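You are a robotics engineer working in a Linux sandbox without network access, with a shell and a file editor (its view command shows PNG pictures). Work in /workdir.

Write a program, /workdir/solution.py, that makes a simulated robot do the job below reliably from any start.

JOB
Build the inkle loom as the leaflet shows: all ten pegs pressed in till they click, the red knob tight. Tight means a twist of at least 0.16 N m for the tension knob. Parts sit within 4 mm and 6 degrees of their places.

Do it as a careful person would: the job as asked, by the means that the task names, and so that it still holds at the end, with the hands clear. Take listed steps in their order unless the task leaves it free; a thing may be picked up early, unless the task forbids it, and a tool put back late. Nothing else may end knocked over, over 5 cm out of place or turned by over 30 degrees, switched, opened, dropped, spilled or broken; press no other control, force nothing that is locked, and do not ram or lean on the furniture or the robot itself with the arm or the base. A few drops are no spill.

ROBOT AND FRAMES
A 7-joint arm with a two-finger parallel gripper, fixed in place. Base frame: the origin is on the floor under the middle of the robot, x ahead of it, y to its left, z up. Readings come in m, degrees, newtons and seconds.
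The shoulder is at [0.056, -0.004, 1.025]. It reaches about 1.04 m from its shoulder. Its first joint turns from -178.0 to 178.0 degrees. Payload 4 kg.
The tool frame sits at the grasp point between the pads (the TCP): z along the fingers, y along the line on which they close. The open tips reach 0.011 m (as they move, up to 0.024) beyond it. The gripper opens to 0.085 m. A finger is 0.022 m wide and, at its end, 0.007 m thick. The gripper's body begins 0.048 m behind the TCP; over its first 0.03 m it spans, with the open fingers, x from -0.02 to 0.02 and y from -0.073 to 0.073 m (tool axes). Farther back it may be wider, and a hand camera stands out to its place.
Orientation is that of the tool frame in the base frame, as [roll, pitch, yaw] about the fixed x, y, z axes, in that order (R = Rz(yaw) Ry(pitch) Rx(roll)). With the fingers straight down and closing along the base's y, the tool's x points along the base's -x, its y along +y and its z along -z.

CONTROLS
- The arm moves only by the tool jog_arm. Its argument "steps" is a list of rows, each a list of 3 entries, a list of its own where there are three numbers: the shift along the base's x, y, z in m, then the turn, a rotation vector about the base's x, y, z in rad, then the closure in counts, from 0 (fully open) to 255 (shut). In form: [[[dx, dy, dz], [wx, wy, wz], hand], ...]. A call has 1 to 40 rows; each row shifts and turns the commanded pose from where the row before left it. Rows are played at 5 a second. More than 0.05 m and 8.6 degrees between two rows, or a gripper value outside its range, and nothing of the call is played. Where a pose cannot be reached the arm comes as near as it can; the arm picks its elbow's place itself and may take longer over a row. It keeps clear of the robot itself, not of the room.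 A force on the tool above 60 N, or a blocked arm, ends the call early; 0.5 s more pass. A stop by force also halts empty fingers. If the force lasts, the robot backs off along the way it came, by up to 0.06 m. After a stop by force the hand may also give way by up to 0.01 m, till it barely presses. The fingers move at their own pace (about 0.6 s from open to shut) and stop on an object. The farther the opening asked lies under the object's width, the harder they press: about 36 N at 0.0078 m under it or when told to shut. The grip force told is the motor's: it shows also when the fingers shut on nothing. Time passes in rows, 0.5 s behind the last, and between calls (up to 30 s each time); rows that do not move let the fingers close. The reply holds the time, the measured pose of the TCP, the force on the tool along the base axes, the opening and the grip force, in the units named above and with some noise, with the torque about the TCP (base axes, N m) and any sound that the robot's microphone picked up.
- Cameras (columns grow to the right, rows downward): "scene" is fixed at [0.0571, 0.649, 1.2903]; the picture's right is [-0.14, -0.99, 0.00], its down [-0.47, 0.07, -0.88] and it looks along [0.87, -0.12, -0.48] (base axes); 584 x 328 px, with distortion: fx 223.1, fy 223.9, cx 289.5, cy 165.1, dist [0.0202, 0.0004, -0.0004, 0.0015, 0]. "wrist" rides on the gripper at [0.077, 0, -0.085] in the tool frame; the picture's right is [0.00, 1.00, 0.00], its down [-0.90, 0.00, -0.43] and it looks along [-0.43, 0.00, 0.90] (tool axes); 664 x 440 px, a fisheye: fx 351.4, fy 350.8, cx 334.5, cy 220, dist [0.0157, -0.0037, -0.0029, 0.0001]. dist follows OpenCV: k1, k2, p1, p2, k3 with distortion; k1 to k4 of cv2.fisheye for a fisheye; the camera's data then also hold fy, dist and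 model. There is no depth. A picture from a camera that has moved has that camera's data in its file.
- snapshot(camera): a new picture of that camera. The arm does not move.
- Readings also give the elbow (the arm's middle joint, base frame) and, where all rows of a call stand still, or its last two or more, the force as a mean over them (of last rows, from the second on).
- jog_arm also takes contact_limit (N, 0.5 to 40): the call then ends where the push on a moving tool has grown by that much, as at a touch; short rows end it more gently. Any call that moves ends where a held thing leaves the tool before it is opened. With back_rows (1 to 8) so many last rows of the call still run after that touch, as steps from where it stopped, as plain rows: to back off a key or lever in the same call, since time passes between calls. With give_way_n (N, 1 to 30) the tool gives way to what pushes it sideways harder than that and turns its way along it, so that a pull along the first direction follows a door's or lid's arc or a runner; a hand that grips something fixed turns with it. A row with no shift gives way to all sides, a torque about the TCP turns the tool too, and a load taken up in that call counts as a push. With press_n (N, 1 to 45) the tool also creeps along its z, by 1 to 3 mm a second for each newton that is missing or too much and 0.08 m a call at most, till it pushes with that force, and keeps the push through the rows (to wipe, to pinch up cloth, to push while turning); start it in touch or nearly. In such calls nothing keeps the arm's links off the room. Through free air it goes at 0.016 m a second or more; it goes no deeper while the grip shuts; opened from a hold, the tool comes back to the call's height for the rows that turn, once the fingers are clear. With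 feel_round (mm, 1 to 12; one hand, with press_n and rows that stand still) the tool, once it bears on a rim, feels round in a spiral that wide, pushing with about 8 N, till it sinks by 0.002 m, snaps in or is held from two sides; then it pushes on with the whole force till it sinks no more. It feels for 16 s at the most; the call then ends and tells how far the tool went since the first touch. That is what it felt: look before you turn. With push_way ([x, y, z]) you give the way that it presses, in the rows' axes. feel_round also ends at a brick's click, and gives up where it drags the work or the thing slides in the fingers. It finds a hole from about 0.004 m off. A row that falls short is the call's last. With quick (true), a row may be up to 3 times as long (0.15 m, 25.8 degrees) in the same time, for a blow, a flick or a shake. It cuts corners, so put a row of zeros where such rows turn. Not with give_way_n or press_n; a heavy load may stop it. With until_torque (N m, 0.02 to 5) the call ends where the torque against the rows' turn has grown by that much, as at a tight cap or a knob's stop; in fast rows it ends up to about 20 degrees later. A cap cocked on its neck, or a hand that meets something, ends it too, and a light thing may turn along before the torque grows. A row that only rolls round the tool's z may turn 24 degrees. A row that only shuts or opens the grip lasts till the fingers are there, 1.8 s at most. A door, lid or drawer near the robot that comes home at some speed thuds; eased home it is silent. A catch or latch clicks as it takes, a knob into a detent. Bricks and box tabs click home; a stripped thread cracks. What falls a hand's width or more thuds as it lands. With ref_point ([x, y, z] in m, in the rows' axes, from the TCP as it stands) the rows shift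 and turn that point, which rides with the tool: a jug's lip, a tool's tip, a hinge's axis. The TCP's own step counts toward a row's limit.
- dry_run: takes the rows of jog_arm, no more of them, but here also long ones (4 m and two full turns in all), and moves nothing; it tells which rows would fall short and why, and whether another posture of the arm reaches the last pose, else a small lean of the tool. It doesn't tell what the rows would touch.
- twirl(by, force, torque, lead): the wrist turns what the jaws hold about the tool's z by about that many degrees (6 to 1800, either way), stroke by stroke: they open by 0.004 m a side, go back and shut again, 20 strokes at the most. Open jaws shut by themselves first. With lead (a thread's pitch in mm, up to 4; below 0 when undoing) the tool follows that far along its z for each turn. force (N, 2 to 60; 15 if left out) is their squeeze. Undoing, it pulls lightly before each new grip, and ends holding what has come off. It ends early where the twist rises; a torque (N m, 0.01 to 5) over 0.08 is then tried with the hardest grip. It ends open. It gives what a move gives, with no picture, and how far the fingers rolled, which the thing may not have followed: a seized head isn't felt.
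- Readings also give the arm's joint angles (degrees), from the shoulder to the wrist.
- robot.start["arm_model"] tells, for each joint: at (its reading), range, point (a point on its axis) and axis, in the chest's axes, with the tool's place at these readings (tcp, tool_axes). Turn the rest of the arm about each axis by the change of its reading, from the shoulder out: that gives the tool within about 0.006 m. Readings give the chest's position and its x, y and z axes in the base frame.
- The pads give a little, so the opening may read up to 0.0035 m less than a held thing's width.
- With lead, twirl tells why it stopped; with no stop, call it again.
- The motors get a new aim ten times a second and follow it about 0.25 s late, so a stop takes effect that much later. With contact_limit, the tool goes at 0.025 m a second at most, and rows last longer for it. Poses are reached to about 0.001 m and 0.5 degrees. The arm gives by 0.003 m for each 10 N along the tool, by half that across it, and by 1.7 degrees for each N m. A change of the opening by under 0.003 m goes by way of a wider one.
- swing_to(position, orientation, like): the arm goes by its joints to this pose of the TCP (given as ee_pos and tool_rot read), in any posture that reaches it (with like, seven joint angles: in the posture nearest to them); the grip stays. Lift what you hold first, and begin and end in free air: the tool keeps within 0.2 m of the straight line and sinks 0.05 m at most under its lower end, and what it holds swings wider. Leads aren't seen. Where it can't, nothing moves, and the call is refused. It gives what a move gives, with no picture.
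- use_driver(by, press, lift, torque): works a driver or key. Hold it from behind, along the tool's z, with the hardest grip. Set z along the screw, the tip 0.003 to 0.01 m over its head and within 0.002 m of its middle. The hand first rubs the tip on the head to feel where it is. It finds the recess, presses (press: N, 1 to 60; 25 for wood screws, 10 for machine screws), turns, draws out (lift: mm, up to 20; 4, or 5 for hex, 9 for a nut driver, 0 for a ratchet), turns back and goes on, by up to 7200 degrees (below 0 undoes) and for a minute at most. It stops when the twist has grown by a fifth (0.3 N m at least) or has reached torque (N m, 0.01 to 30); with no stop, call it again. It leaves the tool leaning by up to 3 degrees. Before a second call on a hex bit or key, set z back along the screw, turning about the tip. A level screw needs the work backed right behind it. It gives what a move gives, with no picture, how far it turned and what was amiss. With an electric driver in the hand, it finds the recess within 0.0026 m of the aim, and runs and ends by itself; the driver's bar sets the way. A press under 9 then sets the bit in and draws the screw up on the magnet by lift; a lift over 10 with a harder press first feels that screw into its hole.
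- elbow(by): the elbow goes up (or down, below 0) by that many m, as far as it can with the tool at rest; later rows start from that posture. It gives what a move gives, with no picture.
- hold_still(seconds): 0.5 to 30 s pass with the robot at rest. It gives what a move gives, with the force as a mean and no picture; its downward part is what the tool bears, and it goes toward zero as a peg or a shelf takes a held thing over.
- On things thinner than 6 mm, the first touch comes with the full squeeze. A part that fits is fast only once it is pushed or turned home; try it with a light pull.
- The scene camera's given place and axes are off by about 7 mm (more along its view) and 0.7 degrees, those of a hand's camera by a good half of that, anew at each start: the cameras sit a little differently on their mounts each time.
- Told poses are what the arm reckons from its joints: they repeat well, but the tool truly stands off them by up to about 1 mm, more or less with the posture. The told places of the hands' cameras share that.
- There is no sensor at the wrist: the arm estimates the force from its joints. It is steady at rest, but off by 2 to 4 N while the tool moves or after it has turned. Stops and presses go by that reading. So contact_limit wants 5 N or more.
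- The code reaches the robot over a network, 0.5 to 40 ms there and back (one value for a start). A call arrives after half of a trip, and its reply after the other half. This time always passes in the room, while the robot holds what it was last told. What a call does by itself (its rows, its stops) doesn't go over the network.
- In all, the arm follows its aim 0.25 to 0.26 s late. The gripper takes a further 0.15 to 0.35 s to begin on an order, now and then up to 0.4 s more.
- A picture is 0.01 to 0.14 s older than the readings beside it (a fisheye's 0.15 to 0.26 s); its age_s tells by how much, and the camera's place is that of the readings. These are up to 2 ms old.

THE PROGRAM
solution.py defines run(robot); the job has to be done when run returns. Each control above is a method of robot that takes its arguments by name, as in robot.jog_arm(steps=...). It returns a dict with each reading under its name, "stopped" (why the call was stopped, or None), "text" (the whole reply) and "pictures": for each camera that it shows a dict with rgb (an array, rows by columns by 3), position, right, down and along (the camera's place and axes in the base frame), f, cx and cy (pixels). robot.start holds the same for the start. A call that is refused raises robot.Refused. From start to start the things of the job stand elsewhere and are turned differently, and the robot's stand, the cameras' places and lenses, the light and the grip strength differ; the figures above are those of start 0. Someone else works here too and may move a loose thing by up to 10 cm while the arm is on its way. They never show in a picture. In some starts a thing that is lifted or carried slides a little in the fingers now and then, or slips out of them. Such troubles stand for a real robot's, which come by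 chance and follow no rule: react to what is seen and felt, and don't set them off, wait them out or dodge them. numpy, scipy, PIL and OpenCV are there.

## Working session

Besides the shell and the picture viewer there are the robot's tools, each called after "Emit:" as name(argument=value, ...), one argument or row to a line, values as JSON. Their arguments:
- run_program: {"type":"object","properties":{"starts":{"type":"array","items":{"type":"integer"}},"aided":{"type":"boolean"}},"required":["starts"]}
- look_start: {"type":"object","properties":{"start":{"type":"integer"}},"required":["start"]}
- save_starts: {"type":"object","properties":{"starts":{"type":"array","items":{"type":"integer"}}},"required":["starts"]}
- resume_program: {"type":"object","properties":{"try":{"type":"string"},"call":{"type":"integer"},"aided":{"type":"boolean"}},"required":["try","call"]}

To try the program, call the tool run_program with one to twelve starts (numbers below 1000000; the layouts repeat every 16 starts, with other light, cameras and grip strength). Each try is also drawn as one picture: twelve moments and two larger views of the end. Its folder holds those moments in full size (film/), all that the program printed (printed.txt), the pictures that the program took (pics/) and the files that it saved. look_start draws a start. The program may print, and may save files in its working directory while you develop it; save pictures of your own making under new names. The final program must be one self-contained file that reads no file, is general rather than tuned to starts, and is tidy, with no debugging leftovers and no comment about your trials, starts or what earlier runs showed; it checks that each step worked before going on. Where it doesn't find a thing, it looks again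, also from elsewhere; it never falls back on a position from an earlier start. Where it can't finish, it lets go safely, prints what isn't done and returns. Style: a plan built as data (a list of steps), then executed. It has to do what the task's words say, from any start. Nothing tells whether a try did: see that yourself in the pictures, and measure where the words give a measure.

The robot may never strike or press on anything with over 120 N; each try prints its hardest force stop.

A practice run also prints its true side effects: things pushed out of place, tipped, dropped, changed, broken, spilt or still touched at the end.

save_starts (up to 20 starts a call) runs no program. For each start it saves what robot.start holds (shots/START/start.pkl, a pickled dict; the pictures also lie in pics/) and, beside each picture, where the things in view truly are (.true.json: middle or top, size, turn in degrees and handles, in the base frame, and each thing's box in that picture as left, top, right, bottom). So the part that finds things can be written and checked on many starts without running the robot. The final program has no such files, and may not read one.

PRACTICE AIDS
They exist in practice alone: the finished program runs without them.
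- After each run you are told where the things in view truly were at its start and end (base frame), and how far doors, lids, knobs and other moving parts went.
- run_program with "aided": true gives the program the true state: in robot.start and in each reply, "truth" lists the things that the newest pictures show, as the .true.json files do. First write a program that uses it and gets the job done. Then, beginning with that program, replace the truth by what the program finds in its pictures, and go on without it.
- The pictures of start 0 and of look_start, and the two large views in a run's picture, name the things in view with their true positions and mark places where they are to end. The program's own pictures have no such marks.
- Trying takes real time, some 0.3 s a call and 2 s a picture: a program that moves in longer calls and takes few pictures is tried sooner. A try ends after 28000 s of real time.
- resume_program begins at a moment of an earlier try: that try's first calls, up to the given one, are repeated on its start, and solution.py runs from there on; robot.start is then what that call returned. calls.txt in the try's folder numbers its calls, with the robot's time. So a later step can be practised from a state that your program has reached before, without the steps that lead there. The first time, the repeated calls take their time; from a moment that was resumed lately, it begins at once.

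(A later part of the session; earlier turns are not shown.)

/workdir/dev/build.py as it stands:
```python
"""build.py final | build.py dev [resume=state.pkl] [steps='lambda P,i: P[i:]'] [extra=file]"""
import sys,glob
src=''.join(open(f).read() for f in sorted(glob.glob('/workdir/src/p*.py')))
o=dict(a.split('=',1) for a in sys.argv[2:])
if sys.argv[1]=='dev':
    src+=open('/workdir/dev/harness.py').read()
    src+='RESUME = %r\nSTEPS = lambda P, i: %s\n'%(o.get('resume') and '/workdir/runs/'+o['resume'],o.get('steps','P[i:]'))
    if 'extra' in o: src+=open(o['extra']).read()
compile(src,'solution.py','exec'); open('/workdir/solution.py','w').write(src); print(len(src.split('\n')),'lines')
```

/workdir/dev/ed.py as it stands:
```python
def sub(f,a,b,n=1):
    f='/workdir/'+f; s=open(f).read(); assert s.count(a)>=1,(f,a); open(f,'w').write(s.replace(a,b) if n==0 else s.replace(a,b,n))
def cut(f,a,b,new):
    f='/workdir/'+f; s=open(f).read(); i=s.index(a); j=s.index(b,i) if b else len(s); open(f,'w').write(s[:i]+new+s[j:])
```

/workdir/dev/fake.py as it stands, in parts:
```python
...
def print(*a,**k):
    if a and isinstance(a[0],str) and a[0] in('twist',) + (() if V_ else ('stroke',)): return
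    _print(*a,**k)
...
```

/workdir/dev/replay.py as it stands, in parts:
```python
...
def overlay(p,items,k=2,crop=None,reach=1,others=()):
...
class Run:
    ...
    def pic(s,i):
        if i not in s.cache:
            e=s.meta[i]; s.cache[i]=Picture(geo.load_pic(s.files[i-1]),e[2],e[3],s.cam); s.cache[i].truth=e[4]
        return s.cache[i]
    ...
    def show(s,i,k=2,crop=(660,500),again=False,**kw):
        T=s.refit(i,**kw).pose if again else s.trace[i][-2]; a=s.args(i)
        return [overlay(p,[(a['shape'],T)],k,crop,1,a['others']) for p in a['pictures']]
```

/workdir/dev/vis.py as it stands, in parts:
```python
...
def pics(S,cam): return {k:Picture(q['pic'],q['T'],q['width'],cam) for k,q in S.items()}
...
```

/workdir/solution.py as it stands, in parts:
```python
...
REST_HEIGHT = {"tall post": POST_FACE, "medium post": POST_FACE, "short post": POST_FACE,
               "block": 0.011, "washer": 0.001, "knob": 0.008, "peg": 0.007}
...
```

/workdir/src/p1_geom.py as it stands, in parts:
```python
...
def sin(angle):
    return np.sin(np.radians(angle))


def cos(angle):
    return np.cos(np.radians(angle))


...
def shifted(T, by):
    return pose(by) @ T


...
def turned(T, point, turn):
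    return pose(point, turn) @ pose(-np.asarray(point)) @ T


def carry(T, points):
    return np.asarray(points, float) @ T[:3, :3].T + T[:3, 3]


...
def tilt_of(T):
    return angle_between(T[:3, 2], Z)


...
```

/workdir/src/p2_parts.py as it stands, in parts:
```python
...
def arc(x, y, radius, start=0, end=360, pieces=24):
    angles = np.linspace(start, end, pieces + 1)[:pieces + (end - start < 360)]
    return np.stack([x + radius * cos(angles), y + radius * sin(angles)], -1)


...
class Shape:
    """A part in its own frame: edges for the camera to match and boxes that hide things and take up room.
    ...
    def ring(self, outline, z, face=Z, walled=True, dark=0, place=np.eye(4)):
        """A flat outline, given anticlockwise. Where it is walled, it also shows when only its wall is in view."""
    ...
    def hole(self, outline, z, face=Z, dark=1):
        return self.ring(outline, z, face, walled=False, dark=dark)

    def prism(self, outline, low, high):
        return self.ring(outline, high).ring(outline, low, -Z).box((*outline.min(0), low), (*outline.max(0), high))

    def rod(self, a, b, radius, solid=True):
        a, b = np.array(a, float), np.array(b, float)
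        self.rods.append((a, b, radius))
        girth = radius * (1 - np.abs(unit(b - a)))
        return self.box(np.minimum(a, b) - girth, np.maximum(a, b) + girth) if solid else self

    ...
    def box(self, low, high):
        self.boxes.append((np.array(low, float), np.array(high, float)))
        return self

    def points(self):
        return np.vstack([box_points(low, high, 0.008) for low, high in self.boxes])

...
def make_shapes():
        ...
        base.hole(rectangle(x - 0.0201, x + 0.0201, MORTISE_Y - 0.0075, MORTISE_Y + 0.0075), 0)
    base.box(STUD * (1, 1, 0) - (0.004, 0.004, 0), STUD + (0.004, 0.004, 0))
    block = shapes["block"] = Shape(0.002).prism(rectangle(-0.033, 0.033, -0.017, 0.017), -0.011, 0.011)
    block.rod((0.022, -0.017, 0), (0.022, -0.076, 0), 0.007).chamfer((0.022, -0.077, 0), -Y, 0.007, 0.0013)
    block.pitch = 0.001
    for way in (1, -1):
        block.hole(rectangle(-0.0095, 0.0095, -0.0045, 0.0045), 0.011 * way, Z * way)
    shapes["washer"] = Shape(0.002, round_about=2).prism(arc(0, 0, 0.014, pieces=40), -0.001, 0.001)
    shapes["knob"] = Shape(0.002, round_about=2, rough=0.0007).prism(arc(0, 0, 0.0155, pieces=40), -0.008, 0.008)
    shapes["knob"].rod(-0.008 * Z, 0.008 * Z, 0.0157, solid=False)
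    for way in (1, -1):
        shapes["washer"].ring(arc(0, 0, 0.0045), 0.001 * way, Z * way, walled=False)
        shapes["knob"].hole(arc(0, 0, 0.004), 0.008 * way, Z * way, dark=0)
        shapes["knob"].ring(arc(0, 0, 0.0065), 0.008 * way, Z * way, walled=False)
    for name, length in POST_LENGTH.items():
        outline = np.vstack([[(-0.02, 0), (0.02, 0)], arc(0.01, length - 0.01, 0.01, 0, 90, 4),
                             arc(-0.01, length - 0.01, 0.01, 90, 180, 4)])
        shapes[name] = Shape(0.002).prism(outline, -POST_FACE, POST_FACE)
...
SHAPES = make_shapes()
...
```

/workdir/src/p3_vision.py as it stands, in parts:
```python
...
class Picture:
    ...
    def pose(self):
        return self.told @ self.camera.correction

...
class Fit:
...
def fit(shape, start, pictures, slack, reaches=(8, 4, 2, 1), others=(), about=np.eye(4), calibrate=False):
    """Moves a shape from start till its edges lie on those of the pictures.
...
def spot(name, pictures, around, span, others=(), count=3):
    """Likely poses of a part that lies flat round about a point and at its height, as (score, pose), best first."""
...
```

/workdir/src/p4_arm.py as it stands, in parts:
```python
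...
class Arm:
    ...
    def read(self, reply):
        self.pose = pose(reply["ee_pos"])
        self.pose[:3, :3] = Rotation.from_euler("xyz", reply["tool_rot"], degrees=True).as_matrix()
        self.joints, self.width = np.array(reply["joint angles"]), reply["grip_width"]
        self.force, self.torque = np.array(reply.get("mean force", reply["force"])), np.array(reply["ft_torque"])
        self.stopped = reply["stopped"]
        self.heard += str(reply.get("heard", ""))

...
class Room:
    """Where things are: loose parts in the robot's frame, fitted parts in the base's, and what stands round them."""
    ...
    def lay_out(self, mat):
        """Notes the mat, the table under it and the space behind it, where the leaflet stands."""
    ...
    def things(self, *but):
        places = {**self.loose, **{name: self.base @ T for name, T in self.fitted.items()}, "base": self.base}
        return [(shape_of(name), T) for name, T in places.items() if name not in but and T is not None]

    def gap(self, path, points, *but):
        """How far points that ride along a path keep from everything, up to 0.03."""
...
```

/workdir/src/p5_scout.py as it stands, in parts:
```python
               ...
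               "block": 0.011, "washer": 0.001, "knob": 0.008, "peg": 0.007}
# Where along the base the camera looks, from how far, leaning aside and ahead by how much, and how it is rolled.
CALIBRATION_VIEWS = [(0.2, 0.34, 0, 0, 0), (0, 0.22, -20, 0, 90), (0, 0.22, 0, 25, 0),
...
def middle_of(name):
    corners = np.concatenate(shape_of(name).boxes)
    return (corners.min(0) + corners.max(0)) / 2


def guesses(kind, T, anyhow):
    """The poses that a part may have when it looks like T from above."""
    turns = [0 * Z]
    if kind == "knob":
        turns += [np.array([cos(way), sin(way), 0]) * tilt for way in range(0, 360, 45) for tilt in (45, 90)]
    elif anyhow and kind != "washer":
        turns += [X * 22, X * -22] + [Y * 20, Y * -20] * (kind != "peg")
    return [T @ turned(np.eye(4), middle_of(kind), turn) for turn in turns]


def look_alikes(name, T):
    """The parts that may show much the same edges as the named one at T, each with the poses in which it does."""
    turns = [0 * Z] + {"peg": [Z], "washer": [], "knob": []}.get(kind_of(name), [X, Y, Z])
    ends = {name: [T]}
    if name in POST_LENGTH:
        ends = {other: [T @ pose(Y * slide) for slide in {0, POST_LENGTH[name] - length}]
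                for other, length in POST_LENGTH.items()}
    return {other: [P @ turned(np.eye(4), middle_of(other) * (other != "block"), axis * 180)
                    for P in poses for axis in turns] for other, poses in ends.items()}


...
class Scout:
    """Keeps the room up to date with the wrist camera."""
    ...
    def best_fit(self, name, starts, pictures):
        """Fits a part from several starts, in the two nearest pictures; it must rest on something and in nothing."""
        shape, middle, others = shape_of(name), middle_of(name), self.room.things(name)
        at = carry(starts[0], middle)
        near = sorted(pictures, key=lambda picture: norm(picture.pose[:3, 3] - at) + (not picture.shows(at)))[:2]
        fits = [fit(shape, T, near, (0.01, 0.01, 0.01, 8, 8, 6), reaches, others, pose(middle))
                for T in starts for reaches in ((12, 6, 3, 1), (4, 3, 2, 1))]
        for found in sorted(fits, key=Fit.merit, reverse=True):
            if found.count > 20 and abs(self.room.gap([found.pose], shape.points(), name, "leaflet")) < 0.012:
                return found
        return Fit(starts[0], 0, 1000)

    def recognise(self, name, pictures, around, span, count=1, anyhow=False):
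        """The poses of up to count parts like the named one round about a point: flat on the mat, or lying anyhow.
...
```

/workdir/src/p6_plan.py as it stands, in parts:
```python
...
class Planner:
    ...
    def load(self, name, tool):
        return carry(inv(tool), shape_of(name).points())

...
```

```bash
cd /workdir; cat > tmp/f.py <<'E'
exec(open('/workdir/dev/replay.py').read())
np.set_printoptions(precision=0,suppress=True)
_b=Scout.best_fit; ims=[]
def bf(self,name,starts,pictures):
    f=_b(self,name,starts,pictures); B=lambda T: carry(inv(self.room.base)@T,middle_of(name))*1000
    print('  ',name,len(starts),B(starts[0]),'->',B(f.pose),'t%.0f s%.2f n%d'%(tilt_of(f.pose),f.support,f.count)); return f
Scout.best_fit=bf
for a in sys.argv[1:]:
    name,i=a.split(':'); R=Run(name); e=[e for e in R.trace if e[0]=='recognise' and e[2][0]==int(i)][0]
    _,kind,ids,around,span,others,count,mat,corr,found=e; R.cam.correction=corr.copy(); pics=[R.pic(i) for i in ids]
    print(a,[os.path.basename(R.files[i-1]) for i in ids],[(inv(p.tool)@p.told)[:3,3]*10000 for p in pics])
    sc=Scout.__new__(Scout); sc.room=Room(base=[T for k,T in others if k=='base'][0]); sc.room.lay_out(mat)
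    sc.room.loose={(k if k!='peg' else 'peg %d'%i):T for i,(k,T) in enumerate(others) if k!='base'}
    print('  scores',[round(float(s),2) for s,_ in spot(kind,pics,np.r_[around[:2],mat[2,3]+REST_HEIGHT[kind]],span,sc.room.things(kind),3)])
    F=sc.recognise(kind,pics,around,span)
    ims.append(np.hstack([overlay(p,[(SHAPES[kind],T) for T in (F or found)],1,(400,300),1) for p in pics]))
cv2.imwrite('tmp/a.png',np.vstack([np.hstack(ims[:2]),np.hstack(ims[2:])])[...,::-1])
E
python3 tmp/f.py 031_start51:74 034_start61:46 034_start71:30 034_start71:55 | sed 's/  */ /g'
```

```text
031_start51:74 ['394_wrist.png', '397_wrist.png'] [array([ 766., 5., -839.]), array([ 762., 1., -838.])]
 scores [0.87, 0.54, 0.51]
 peg 1 [-265. -8. -27.] -> [-262. -7. -27.] t6 s0.66 n276
 peg 1 [-263. -35. -27.] -> [-265. -28. -23.] t1 s0.56 n276
 peg 1 [-267. 18. -27.] -> [-263. 17. -29.] t5 s0.61 n276
 peg 2 [-262. -7. -27.] -> [-262. -7. -27.] t6 s0.67 n276
034_start61:46 ['203_wrist.png', '206_wrist.png'] [array([ 772., 0., -838.]), array([ 769., 5., -836.])]
 scores [0.78, 0.62, 0.5]
 tall post 1 [ 119. -140. -27.] -> [ 119. -140. -27.] t0 s0.00 n1000
 tall post 1 [ 153. -159. -27.] -> [ 153. -159. -27.] t0 s0.00 n1000
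 tall post 1 [ 84. -118. -27.] -> [ 85. -120. -13.] t1 s0.75 n750
 short post 8 [ 33. -90. -14.] -> [ 137. -150. -14.] t1 s0.73 n416
 medium post 8 [ 50. -100. -13.] -> [ 120. -140. -14.] t1 s0.82 n524
 tall post 4 [ 85. -120. -13.] -> [ 85. -120. -13.] t1 s0.75 n750
 short post 8 [ 67. -109. -27.] -> [ 170. -169. -13.] t2 s0.76 n416
 medium post 8 [ 85. -120. -27.] -> [ 155. -160. -14.] t1 s0.85 n544
 tall post 4 [ 119. -140. -27.] -> [ 119. -140. -27.] t0 s0.00 n1000
 short post 8 [ 205. -189. -27.] -> [ 102. -130. -14.] t1 s0.74 n415
 medium post 8 [ 187. -179. -27.] -> [ 120. -140. -14.] t1 s0.82 n524
 tall post 4 [ 153. -159. -27.] -> [ 144. -154. -15.] t179 s0.73 n540
034_start71:30 ['138_wrist.png', '142_wrist.png'] [array([ 768., 1., -840.]), array([ 772., 7., -842.])]
 scores [0.77, 0.55, 0.51]
 medium post 1 [ 199. -102. -27.] -> [ 199. -102. -27.] t0 s0.00 n1000
 medium post 1 [ 165. -121. -27.] -> [ 165. -121. -27.] t0 s0.00 n1000
 medium post 1 [220. -88. -27.] -> [220. -88. -27.] t0 s0.00 n1000
 short post 8 [216. -91. -27.] -> [216. -91. -27.] t0 s0.00 n1000
 medium post 4 [ 199. -102. -27.] -> [ 199. -102. -27.] t0 s0.00 n1000
 tall post 8 [ 165. -124. -27.] -> [ 165. -124. -27.] t0 s0.00 n1000
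 short post 8 [ 148. -132. -27.] -> [ 181. -110. -16.] t174 s0.52 n410
 medium post 4 [ 165. -121. -27.] -> [ 165. -121. -27.] t0 s0.00 n1000
 tall post 8 [ 199. -100. -27.] -> [ 132. -140. -12.] t0 s0.48 n872
 short post 8 [203. -98. -27.] -> [203. -98. -27.] t0 s0.00 n1000
 medium post 4 [220. -88. -27.] -> [220. -88. -27.] t0 s0.00 n1000
 tall post 8 [254. -66. -27.] -> [253. -70. -13.] t179 s0.43 n758
034_start71:55 ['244_wrist.png', '247_wrist.png'] [array([ 766., 3., -841.]), array([ 769., 3., -840.])]
 scores [0.59, 0.5, 0.48]
 tall post 1 [208. -80. -27.] -> [208. -80. -27.] t0 s0.00 n1000
 tall post 1 [225. -48. -27.] -> [228. -47. -21.] t8 s0.39 n895
 tall post 1 [ 192. -110. -27.] -> [ 192. -110. -27.] t0 s0.00 n1000
 short post 8 [255. 6. -21.] -> [203. -95. -20.] t172 s0.45 n356
 medium post 8 [246. -11. -21.] -> [206. -89. -21.] t172 s0.51 n456
 tall post 4 [228. -47. -21.] -> [227. -50. -21.] t171 s0.49 n654
 short post 8 [235. -27. -27.] -> [235. -27. -27.] t0 s0.00 n1000
 medium post 8 [226. -45. -27.] -> [226. -45. -27.] t0 s0.00 n1000
 tall post 4 [208. -80. -27.] -> [208. -80. -27.] t0 s0.00 n1000
 short post 8 [ 164. -164. -27.] -> [ 164. -164. -27.] t0 s0.00 n1000
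 medium post 8 [ 173. -146. -27.] -> [ 173. -146. -27.] t0 s0.00 n1000
 tall post 4 [ 192. -110. -27.] -> [ 192. -110. -27.] t0 s0.00 n1000
```

View /workdir/tmp/a.png

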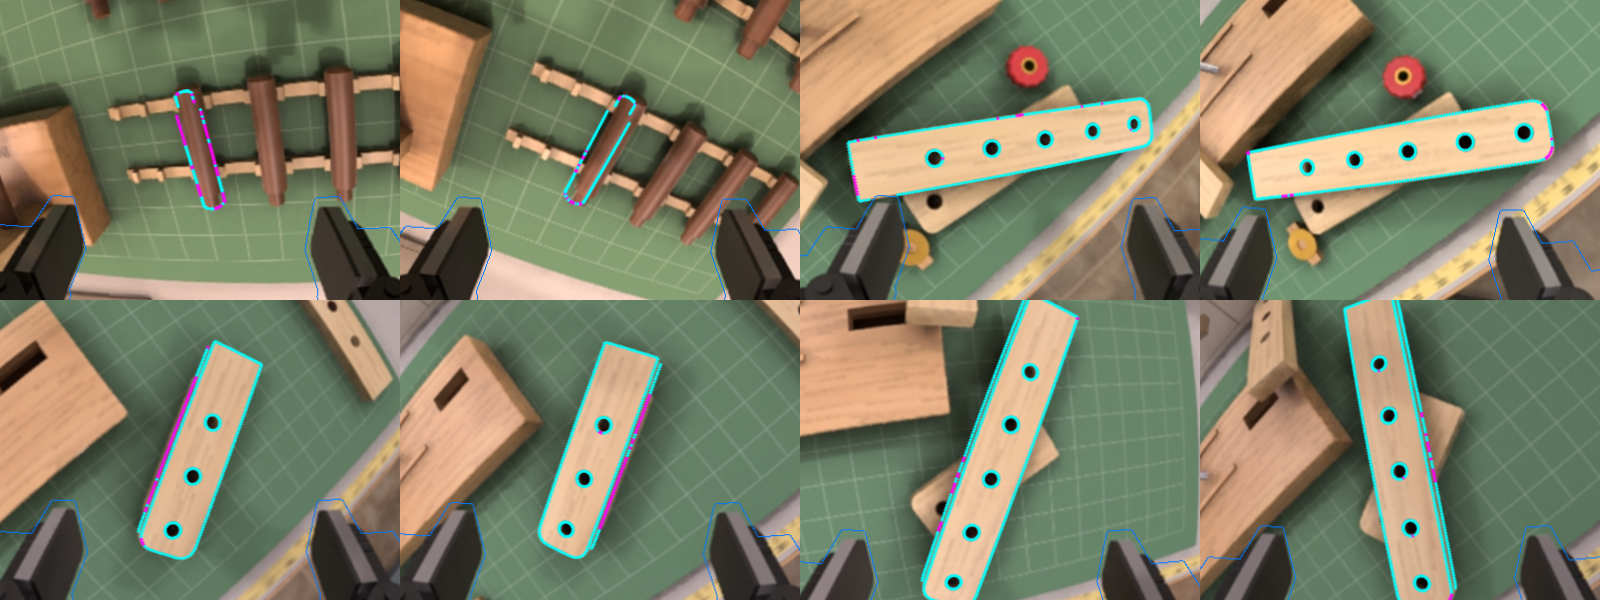

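```bash
cd /workdir; python3 - <<'E'
exec(open('dev/ed.py').read())
f='src/p5_scout.py'
sub(f,'abs(self.room.gap([found.pose], shape.points(), name, "leaflet")) < 0.012:','-0.012 < self.room.gap([found.pose], shape.points(), name, "leaflet") < 0.02:')
sub(f,'''    return [T @ turned(np.eye(4), middle_of(kind), turn) for turn in turns]


def look''','''    raised = [shifted(T, Z * CRADLE_HEIGHT[kind])] if kind in CRADLE_HEIGHT else []
    return raised + [T @ turned(np.eye(4), middle_of(kind), turn) for turn in turns]


def look''')
sub(f,'# Where along the base','CRADLE_HEIGHT = {"peg": 0.005, "washer": 0.008}\n# Where along the base')
E
(timeout 560 python3 tmp/e.py 031_start48 031_start51 034_start61 034_start71 033_start61 027_start29 > tmp/o1.txt 2>&1 &  timeout 560 python3 tmp/e.py 031_start56 031_start58 034_start69 034_start66 033_start71 027_start32 > tmp/o2.txt 2>&1; wait); cat tmp/o1.txt tmp/o2.txt | sed 's/  */ /g'; python3 tmp/f.py 031_start51:74 027_start32:21 027_start32:123 033_start61:28 | sed 's/  */ /g'
```

```text
031_start48 [22, 23] knob flat err 1.5 dyaw 44 tilt 50/45 sup 0.69
031_start48 22 26s
031_start51 [74, 75] peg flat err 8.4 dyaw 174 tilt 6/90 sup 0.68
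031_start51 19 20s
034_start61 6 13s
034_start71 8 20s
033_start61 [20, 21] block anyhow err 1.3 dyaw -0 tilt 0/5 sup 0.85
033_start61 [28, 29] block NOT FOUND 0
033_start61 [56, 57] block NOT FOUND 0
033_start61 4 9s
027_start29 21 30s
031_start56 [26, 27] knob flat err 0.5 dyaw 171 tilt 5/0 sup 0.82
031_start56 [104, 105] peg flat err 3.1 dyaw 0 tilt 0/90 sup 0.83
031_start56 18 19s
031_start58 [26, 27] knob anyhow err 2.3 dyaw -123 tilt 46/43 sup 0.63
031_start58 [75, 76] tall post flat err 2.7 dyaw -1 tilt 3/4 sup 0.95
031_start58 22 27s
034_start69 [58, 59] tall post anyhow err 40.7 dyaw 0 tilt 22/22 sup 0.76
034_start69 [71, 72] tall post anyhow err 41.6 dyaw -0 tilt 22/22 sup 0.73
034_start69 [87, 88] tall post anyhow err 1.8 dyaw 0 tilt 22/22 sup 0.98
034_start69 [91, 92] tall post anyhow err 2.3 dyaw 0 tilt 22/22 sup 0.90
034_start69 [98, 99] tall post anyhow err 3.5 dyaw 0 tilt 21/22 sup 0.95
034_start69 11 70s
034_start66 11 28s
033_start71 6 3s
027_start32 [21, 22] knob anyhow err 8.6 dyaw 40 tilt 54/45 sup 0.55
027_start32 [27, 28] knob anyhow err 9.4 dyaw 39 tilt 55/45 sup 0.55
027_start32 [123, 124] peg anyhow err 5.2 dyaw 0 tilt 0/90 sup 0.69
027_start32 22 35s
031_start51:74 ['394_wrist.png', '397_wrist.png'] [array([ 766., 5., -839.]), array([ 762., 1., -838.])]
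 scores [0.87, 0.54, 0.51]
 peg 2 [-265. -8. -22.] -> [-262. -7. -28.] t6 s0.68 n276
 peg 2 [-263. -35. -22.] -> [-265. -26. -22.] t1 s0.70 n276
 peg 2 [-267. 18. -22.] -> [-263. 17. -29.] t5 s0.61 n276
 peg 2 [-262. -7. -28.] -> [-262. -7. -27.] t6 s0.67 n276
027_start32:21 ['094_wrist.png', '097_wrist.png'] [array([ 764., 1., -838.]), array([ 767., 7., -841.])]
 scores [0.82, 0.03, 0.02]
 knob 17 [ 159. -227. -26.] -> [ 160. -225. -24.] t53 s0.54 n228
 knob 1 [ 160. -225. -24.] -> [ 161. -225. -24.] t54 s0.56 n228
027_start32:123 ['696_wrist.png', '699_wrist.png'] [array([ 772., 0., -840.]), array([ 771., 1., -841.])]
 scores [0.89, 0.55, 0.53]
 peg 2 [-355. -23. -22.] -> [-353. -22. -28.] t6 s0.60 n275
 peg 2 [-354. -52. -22.] -> [-354. -46. -23.] t0 s0.49 n275
 peg 2 [-358. 3. -22.] -> [-355. -0. -29.] t4 s0.48 n276
 peg 2 [-353. -22. -28.] -> [-353. -21. -27.] t4 s0.61 n276
 peg 2 [-354. -46. -23.] -> [-355. -37. -23.] t1 s0.71 n275
 peg 2 [-355. -0. -29.] -> [-355. 0. -30.] t3 s0.49 n276
033_start61:28 ['107_wrist.png', '111_wrist.png'] [array([ 765., 1., -839.]), array([ 767., 5., -841.])]
 scores [0.3, 0.3, 0.26]
 block 1 [-367. -150. -23.] -> [-368. -152. -24.] t7 s0.37 n617
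 block 4 [-368. -152. -24.] -> [-368. -152. -24.] t7 s0.37 n617
```

View /workdir/tmp/a.png

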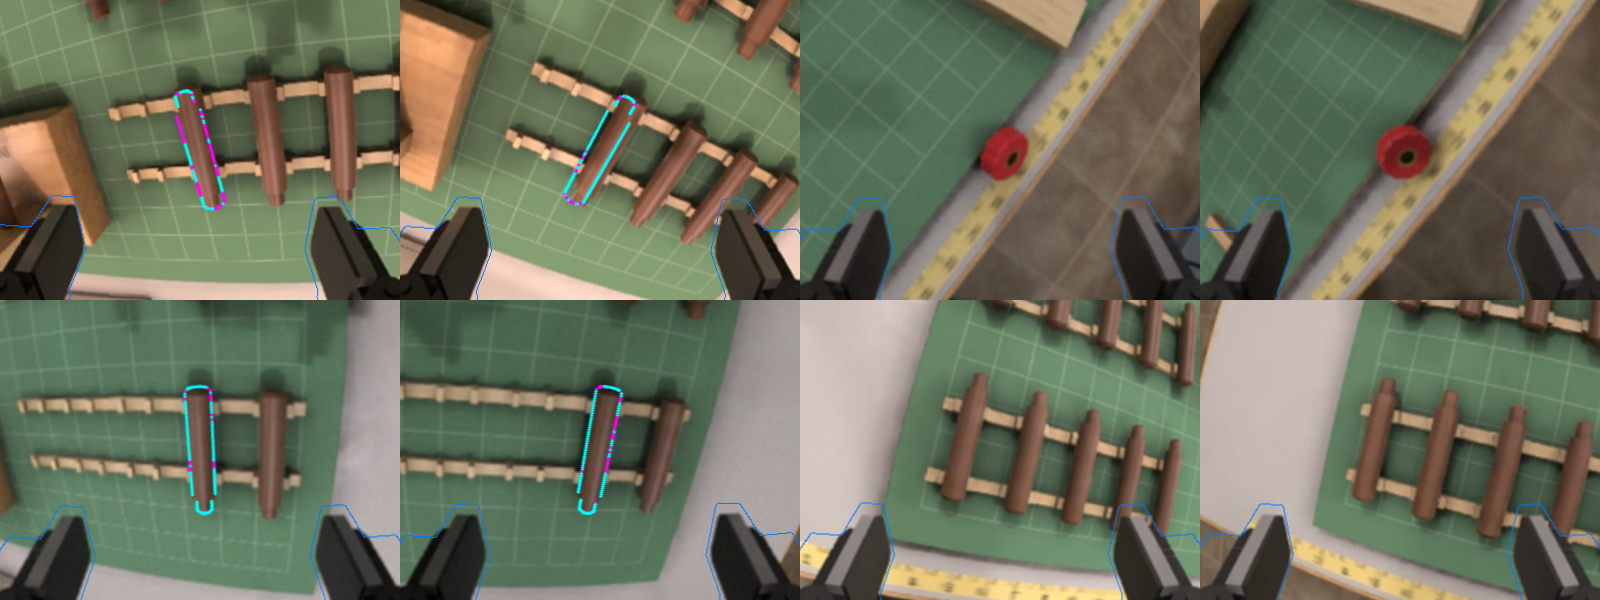

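```bash
cd /workdir; grep -A12 -E 'recognise#.* peg \[74, 75\]' runs/031_start51/log.txt | cut -c1-190; grep -B8 -A3 -E 'recognise#.* peg \[123, 124\]' runs/027_start32/log.txt | cut -c1-190;  grep -A5 -E 'recognise#.* knob \[21, 22\]' runs/027_start32/log.txt | cut -c1-190; python3 - <<'E'
exec(open('/workdir/dev/replay.py').read())
for n,i in (('031_start51',74),('027_start32',123)):
    R=Run(n); print([os.path.basename(R.files[j-1] or '-')[:3] for j in range(i-4,i+6)], [json.load(open(R.files[j-1][:-3]+'json')).get('age_s') for j in (i,i+1)])
E
```

```text
  recognise#283 peg [74, 75] 1 of 1 cpu 0.3
       [-264.9  -11.3  -22.3]  err [-0.4  0.7 -1.5] yaw -45.1/-45 tilt 0.0/90
  fit#284 locate peg [74, 75] sup 0.83 n276 moved [ 0.1  0.1 -1. ] [0.1 0.  0.1] err [-0.4  0.7 -1.5] yaw -45.1/-45 tilt 0.1/90
  pick peg 8 tilt 15 w 0.014 cost 0
    c357 t480.1  try_route<travel n4  [ 86.8 504.4 846.1] F [ 1.8  0.6 -2.1] w25.5 q [  87   59   88  117  -78   70 -105]   
    pic 76 off [ 0.8  0.6 -0.3] 0.20
  fit#286 confirm peg [74, 75, 76] sup 0.85 n414 moved [-0.1  0.1  0.2] [-0.2  0.  -0. ] err [-0.5  0.8 -1.3] yaw -45.1/-45 tilt 0.2/90
  fit#287 confirm peg [76] sup 0.84 n138 moved [-0.   0.1 -0. ] [-0.  0.  0.] err [-0.5  0.9 -1.3] yaw -45.1/-45 tilt 0.0/90
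    c360 t481.9  pick<pick n2  [ 86.1 517.5 799.7] F [ 0.5 -0.4  0.3] w25.5 q [  85   65   82  117  -85   69 -103]   
    c361 t483.6  feel<pick n6 {'contact_limit': 9} [ 85.9 523.8 778.3] F [-1.1  1.5  0.6] w25.5 q [  84   67   80  116  -88   67 -102]   
    c362 t484.8  grip<pick n1  [ 85.9 523.8 778.2] F [-1.2  1.6  0.7] w14.3 q [  84   67   80  116  -88   67 -102]   
    c363 t485.7  pick<pick n2  [ 85.4 523.4 838.8] F [-1.8 -0.5  0.6] w14.3 q [  86   61   86  114  -79   70 -107]   
    c364 t488.0  try_route<travel n5  [214.7 474.3 941. ] F [-1.1 -1.   0. ] w14.3 q [  71   50   93  106  -63   80 -100]   
press peg 5 into the tall post: the peg lies where it cannot be taken
    c639 t868.1  try_route<travel n19  [ 344.   615.4 1056.5] F [-0.1 -3.6  2.1] w84.8 q [ -16   52  -83   70 -113  -77  142]   
    pic 122 off [1.  0.2 0. ] 0.27
  fit#478 refit base [122] sup 1.00 n188 moved [0.6 0.4 0.4] [-0. -0.  0.] at [358.6 645.1 785.5] yaw -47.78
    c642 t873.5  try_route<travel n20  [-24.7 625.  864.8] F [ 0.1 -0.3  3.7] w84.8 q [  40   56  -43   66 -132  -80  -42]   
    pic 123 off [-0.6  1.4 -0.6] 0.42
    c645 t875.7  try_route<travel n4  [ 30.1 628.2 864.9] F [-0.4  0.7  1.5] w84.8 q [  16   62  -59   65 -143  -75  -10]   
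    pic 124 off [-0.2  1.2 -0.5] 0.23
  recognise#483 peg [123, 124] 1 of 1 cpu 0.3
       [-355.1  -26.4  -23. ]  err [ 0.5  0.3 -0.6] yaw -44.9/-45 tilt 0.0/90
TROUBLE c647 p124 the peg lies where it cannot be taken
press peg 5 into the tall post: the peg lies where it cannot be taken
  recognise#116 knob [21, 22] 0 of 1 cpu 0.7
    c82 t116.9  try_route<travel n7  [673.3 498.5 979.5] F [0.1 0.3 1.1] w84.8 q [-24  57 -38  40  26  64  -7]   
    pic 23 off [-0.3 -0.  -0.3] 0.22
    c85 t119.3  try_route<travel n5  [482.2 497.1 979.8] F [-0.5 -1.5  0.2] w84.8 q [-29  38 -44  82  25  43 -15]   
    pic 24 off [-0.  -0.5 -0.1] 0.46
    c88 t121.8  try_route<travel n5  [295.  500.6 979.6] F [-1.9  0.6  0.5] w84.8 q [-28  27 -53 103  23  35 -15]   
['365', '368', '375', '378', '394', '397', '401', '408', '411', '430'] [0.216, 0.21]
['665', '696', '708', '693', '696', '699', '702', '705', '717', '711'] [0.243, 0.255]
```

```bash
cd /workdir; python3 - <<'E'
exec(open('dev/ed.py').read())
f='src/p5_scout.py'
cut(f,'def guesses','def look_alikes','''def guesses(kind, T, anyhow):
    """The poses that a part may have when it looks like T from above."""
    turns = [0 * Z] + [Z * 180] * (kind == "peg")
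    if kind == "knob":
        turns += [np.array([cos(way), sin(way), 0]) * tilt for way in range(0, 360, 45) for tilt in (45, 90)]
    elif anyhow and kind != "washer":
        turns += [X * 22, X * -22] + [Y * 20, Y * -20] * (kind != "peg")
    return [shifted(T, Z * rise) @ turned(np.eye(4), middle_of(kind), turn)
            for turn in turns for rise in {0, CRADLE_HEIGHT.get(kind, 0)}]


''')
E
cat > tmp/g.py <<'E'
exec(open('/workdir/dev/replay.py').read())
np.set_printoptions(precision=0,suppress=True); ims=[]
for a in sys.argv[1:]:
    name,i=a.split(':'); R=Run(name); e=[e for e in R.trace if e[0]=='recognise' and e[2][0]==int(i)][0]
    _,kind,ids,around,span,others,count,mat,corr,found=e; R.cam.correction=corr.copy(); pics=[R.pic(i) for i in ids]; base=[T for k,T in others if k=='base'][0]
    t=[t for t in pics[0].truth if 'knob' in t['name']][0]; print(a,[os.path.basename(R.files[i-1]) for i in ids],carry(inv(base),t['centre'])*1000,t['tilt'])
    T0=spot(kind,pics,np.r_[around[:2],mat[2,3]+0.008],span)[0][1]; B=lambda T: carry(inv(base),T[:3,3])*1000
    F=sorted((fit(SHAPES[kind],T,pics,(0.01,0.01,0.01,8,8,6),r) for T in guesses(kind,T0,0) for r in ((12,6,3,1),(4,3,2,1))),key=Fit.merit,reverse=True)
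    print('  ',B(T0),['%s t%.0f s%.2f n%d'%(B(f.pose),tilt_of(f.pose),f.support,f.count) for f in F[:4]])
    G=sorted((fit(SHAPES[kind],pose(t['centre'])@pose(turn=np.array([cos(w),sin(w),0])*t['tilt']),pics,(0.002,0.002,0.002,8,8,6),(4,2,1)) for w in range(0,360,15)),key=Fit.merit,reverse=True)
    print('  true',['%s t%.0f s%.2f n%d'%(B(f.pose),tilt_of(f.pose),f.support,f.count) for f in G[:2]])
    ims.append(np.hstack([overlay(p,[(SHAPES[kind],f.pose)],4,(330,330),1) for f in (F[0],G[0]) for p in pics]))
cv2.imwrite('tmp/a.png',np.vstack(ims)[...,::-1])
E
python3 tmp/g.py 027_start32:21 031_start48:22 031_start58:26 | sed 's/  */ /g'
```

```text
027_start32:21 ['094_wrist.png', '097_wrist.png'] [ 158. -224. -32.] 45
 [ 159. -227. -26.] ['[ 160. -225. -24.] t53 s0.54 n228', '[ 160. -225. -24.] t52 s0.54 n227', '[ 158. -225. -33.] t7 s0.50 n216', '[ 157. -222. -35.] t84 s0.48 n231']
 true ['[ 158. -224. -32.] t49 s0.69 n228', '[ 158. -224. -32.] t49 s0.68 n227']
031_start48:22 ['098_wrist.png', '101_wrist.png'] [ 158. -225. -32.] 45
 [ 157. -226. -26.] ['[ 157. -224. -31.] t49 s0.70 n227', '[ 159. -225. -22.] t52 s0.55 n227', '[ 157. -226. -29.] t95 s0.47 n91', '[ 157. -226. -29.] t85 s0.46 n90']
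 true ['[ 157. -224. -31.] t49 s0.69 n227', '[ 157. -224. -31.] t49 s0.67 n227']
031_start58:26 ['114_wrist.png', '117_wrist.png'] [-187. -227. -32.] 43
 [-186. -227. -26.] ['[-187. -226. -34.] t46 s0.63 n226', '[-187. -226. -34.] t46 s0.62 n226', '[-187. -225. -30.] t86 s0.52 n92', '[-187. -225. -30.] t94 s0.52 n92']
 true ['[-187. -226. -33.] t46 s0.64 n226', '[-187. -226. -33.] t46 s0.62 n226']
```

View /workdir/tmp/a.png

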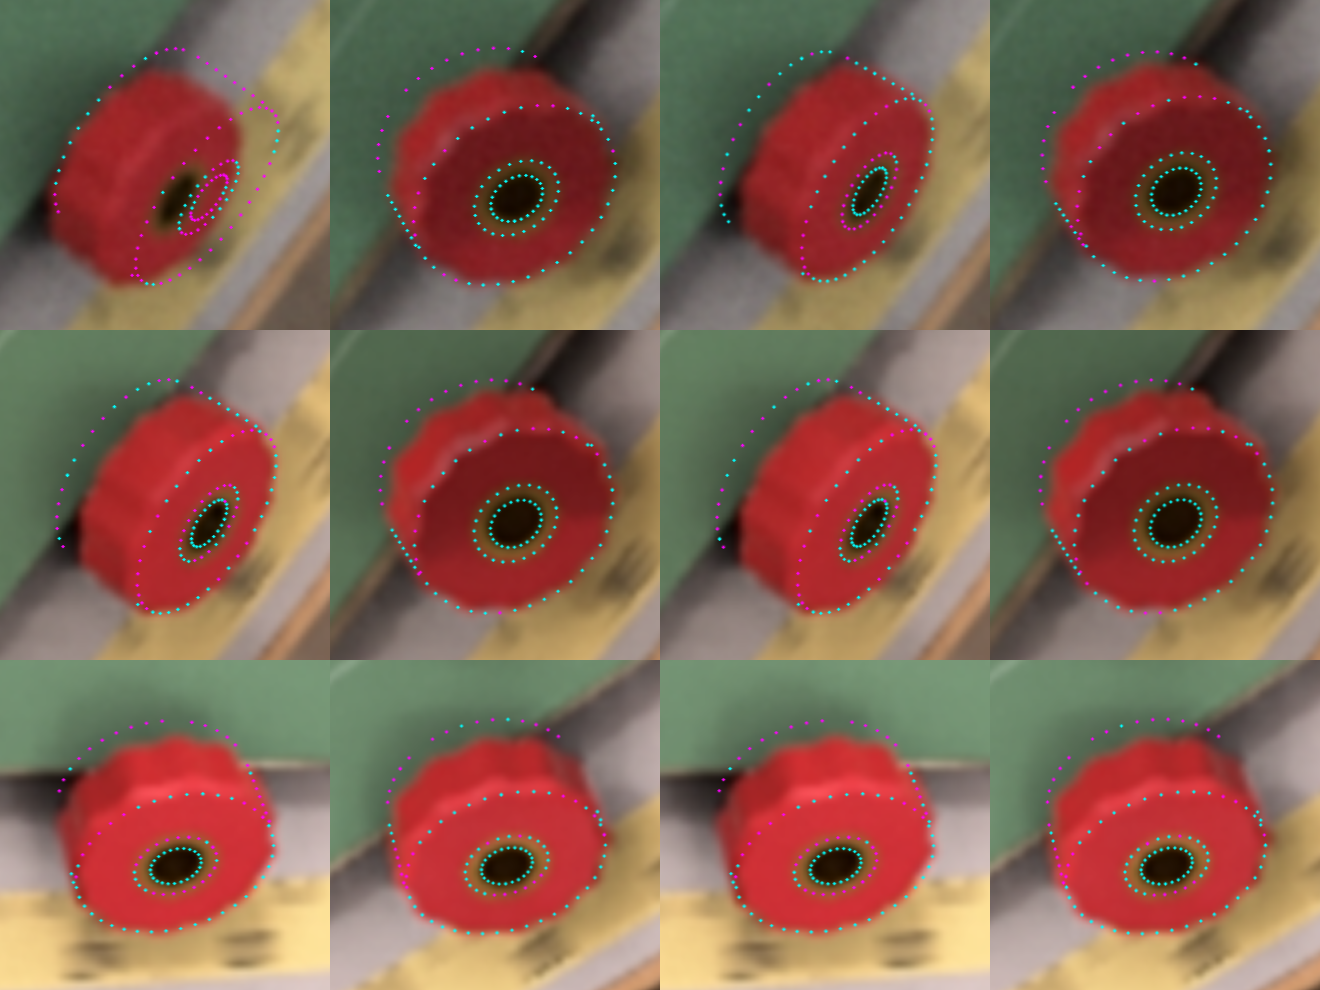

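```bash
cd /workdir; cat > tmp/h.py <<'E'
exec(open('/workdir/dev/replay.py').read())
np.set_printoptions(precision=1,suppress=True)
def knob(low,r=0.0155,hub=None,bush=0.0065):
    s=Shape(0.002, round_about=2, rough=0.0007).prism(arc(0, 0, r, pieces=40), low, 0.008).rod(low*Z, 0.008*Z, r+0.0002, solid=False)
    s.hole(arc(0, 0, 0.004), 0.008, Z, dark=0).ring(arc(0, 0, bush), 0.008, Z, walled=False); return s
C=[]
for a in '027_start32:21 031_start48:22 031_start58:26 031_start56:26'.split():
    name,i=a.split(':'); R=Run(name); e=[e for e in R.trace if e[0]=='recognise' and e[2][0]==int(i)][0]
    _,kind,ids,around,span,others,count,mat,corr,found=e; R.cam.correction=corr.copy(); pics=[R.pic(i) for i in ids]
    t=[t for t in pics[0].truth if 'knob' in t['name']][0]
    G=max((fit(SHAPES[kind],pose(t['centre'])@pose(turn=np.array([cos(w),sin(w),0])*t['tilt']),pics,(0.002,0.002,0.002,8,8,6),(4,2,1)) for w in range(0,360,15)),key=Fit.merit); C.append((pics,G.pose,t))
print(t)
for low,r,bush in [(l,0.0155,0.0065) for l in (-8,-6,-5,-4,-3,-2)]+[(-4,0.015,0.0065),(-4,0.016,0.0065),(-4,0.0155,0.006),(-4,0.0155,0.007)]:
    F=[fit(knob(low/1000,r,bush=bush),T,pics,(0.004,0.004,0.004,8,8,6),(4,2,1)) for pics,T,t in C]
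    print(low,r,bush,['s%.2f t%.0f/%.0f e%.1f'%(f.support,tilt_of(f.pose),t['tilt'],1000*norm(f.pose[:3,3]-t['centre'])) for f,(_,_,t) in zip(F,C)])
R=Run('031_start48'); idx=[k for k,e in enumerate(R.trace) if e[0]=='fit' and e[2]=='knob' and e[1] in('check_hold','check_seat')]
cv2.imwrite('tmp/a.png',np.hstack([R.show(k,3,(400,400))[0] for k in idx[:4]])[...,::-1])
E
python3 tmp/h.py
```

```text
{'name': 'tension knob', 'centre': [0.763, 0.008, 0.759], 'size': [0.032, 0.032, 0.016], 'yaw': -171.0, 'tilt': 0, 'foot_top_z': [0.751, 0.767]}
-8 0.0155 0.0065 ['s0.69 t49/45 e0.2', 's0.69 t50/45 e1.5', 's0.65 t46/43 e2.2', 's0.81 t5/0 e0.5']
-6 0.0155 0.0065 ['s0.68 t50/45 e0.2', 's0.74 t50/45 e1.4', 's0.65 t46/43 e2.2', 's0.80 t4/0 e0.3']
-5 0.0155 0.0065 ['s0.74 t51/45 e0.2', 's0.72 t50/45 e1.5', 's0.70 t46/43 e2.2', 's0.81 t4/0 e0.3']
-4 0.0155 0.0065 ['s0.78 t50/45 e0.2', 's0.80 t50/45 e1.6', 's0.76 t46/43 e2.2', 's0.81 t3/0 e0.4']
-3 0.0155 0.0065 ['s0.80 t49/45 e0.1', 's0.80 t49/45 e1.5', 's0.74 t46/43 e2.2', 's0.82 t4/0 e0.4']
-2 0.0155 0.0065 ['s0.70 t49/45 e0.4', 's0.69 t49/45 e1.6', 's0.64 t46/43 e2.2', 's0.82 t3/0 e0.3']
-4 0.015 0.0065 ['s0.75 t48/45 e0.2', 's0.80 t48/45 e1.6', 's0.72 t45/43 e2.1', 's0.86 t6/0 e0.7']
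-4 0.016 0.0065 ['s0.76 t52/45 e0.1', 's0.73 t53/45 e1.5', 's0.78 t48/43 e2.0', 's0.83 t4/0 e0.5']
-4 0.0155 0.006 ['s0.74 t51/45 e0.2', 's0.78 t51/45 e1.6', 's0.76 t47/43 e2.2', 's0.82 t3/0 e0.4']
-4 0.0155 0.007 ['s0.77 t51/45 e0.2', 's0.79 t51/45 e1.7', 's0.74 t47/43 e2.2', 's0.81 t4/0 e0.6']
```

View /workdir/tmp/a.png

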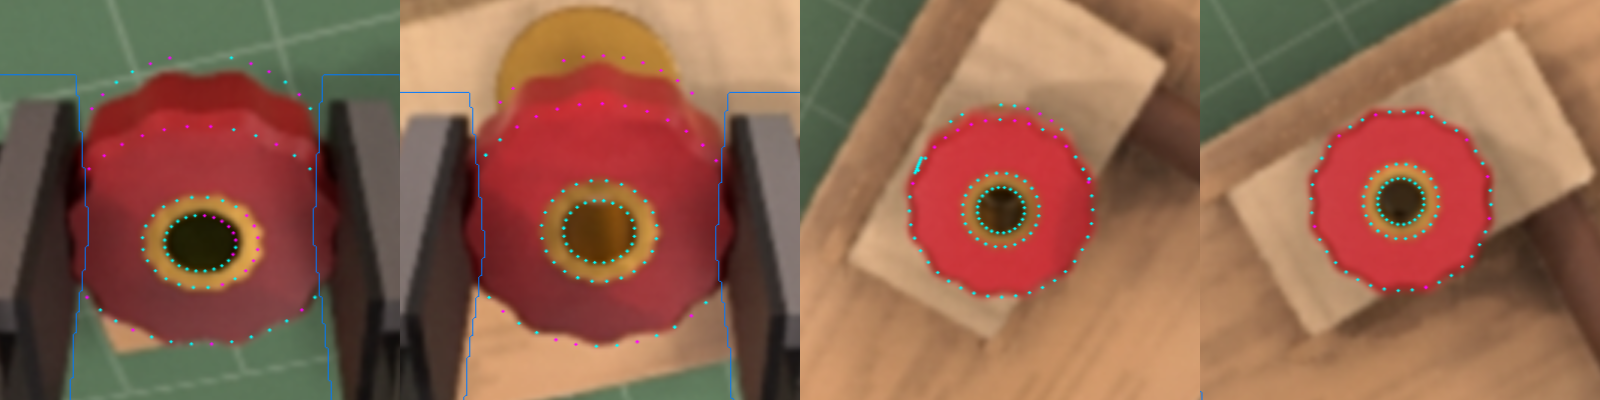

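```bash
cd /workdir; python3 - <<'E'
exec(open('dev/ed.py').read())
f='src/p2_parts.py'
sub(f,'''prism(arc(0, 0, 0.0155, pieces=40), -0.008, 0.008)
    shapes["knob"].rod(-0.008 * Z, 0.008 * Z, 0.0157, solid=False)''','''prism(arc(0, 0, 0.0155, pieces=40), -0.0035, 0.008)
    shapes["knob"].rod(-0.0035 * Z, 0.008 * Z, 0.0157, solid=False).box((-0.009, -0.009, -0.008), (0.009, 0.009, 0))''')
f='src/p5_scout.py'
sub(f,'CRADLE_HEIGHT = {"peg": 0.005, "washer": 0.008}\n','# How much higher a part may lie: on its rack, on its plinth or beside the mat.\nOTHER_HEIGHT = {"peg": 0.005, "washer": 0.008, "knob": -0.008}\n')
sub(f,'CRADLE_HEIGHT.get','OTHER_HEIGHT.get')
E
(timeout 560 python3 tmp/e.py 031_start48 031_start51 034_start61 > tmp/o1.txt 2>&1; timeout 400 python3 tmp/b.py -a 033_start69 033_start71 031_start48 031_start51 >> tmp/o1.txt 2>&1) &  (timeout 560 python3 tmp/e.py 031_start56 031_start58 027_start32 > tmp/o2.txt 2>&1; timeout 400 python3 tmp/b.py -a 034_start71 034_start66 031_start56  >> tmp/o2.txt 2>&1); wait; cat tmp/o1.txt tmp/o2.txt | sed 's/  */ /g'
```

```text
031_start48 [22, 23] knob flat err 1.6 dyaw 44 tilt 50/45 sup 0.82
031_start48 22 34s
031_start51 19 28s
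034_start61 6 13s
033_start69 7 15s 16 16
033_start69 22 24s 16 16
 knob true [ 97. -236. -36.] -8.0 0 | err 15 tilt 84
 false [('knob', array([ 105., -231., -25.]))]
033_start71 7 14s 16 16
033_start71 36 13s 15 15
 washer true [ 32. -70. -33.] 1.0 180 | err 1 tilt 5
 knob true [ 53. -223. -31.] 110.0 51 | err 1 tilt 108
031_start48 7 15s 16 16
031_start51 7 15s 16 16
 short post true [ 180. -227. -28.] -124.0 17 | err 2 tilt 159
031_start56 18 26s
031_start58 [26, 27] knob flat err 2.2 dyaw -122 tilt 46/43 sup 0.74
031_start58 [75, 76] tall post flat err 2.7 dyaw -1 tilt 3/4 sup 0.95
031_start58 22 34s
027_start32 [21, 22] knob flat err 0.2 dyaw 45 tilt 49/45 sup 0.79
027_start32 [27, 28] knob flat err 0.6 dyaw 44 tilt 49/45 sup 0.78
027_start32 22 35s
034_start71 7 15s 16 16
034_start71 36 26s 16 16
034_start66 8 15s 16 16
 knob true [ 8. -212. -28.] -154.0 0 | err 3 tilt 6
034_start66 23 27s 16 15
 short post true [-131. -7. 56.] -62.0 90 | err 999 tilt 0
034_start66 43 30s 16 15
 short post true [-131. -7. 56.] -62.0 90 | err 999 tilt 0
031_start56 7 14s 16 16
```

```bash
cd /workdir; python3 dev/build.py dev; cp -r src tmp/src_bak_035
```

```text
1725 lines
```

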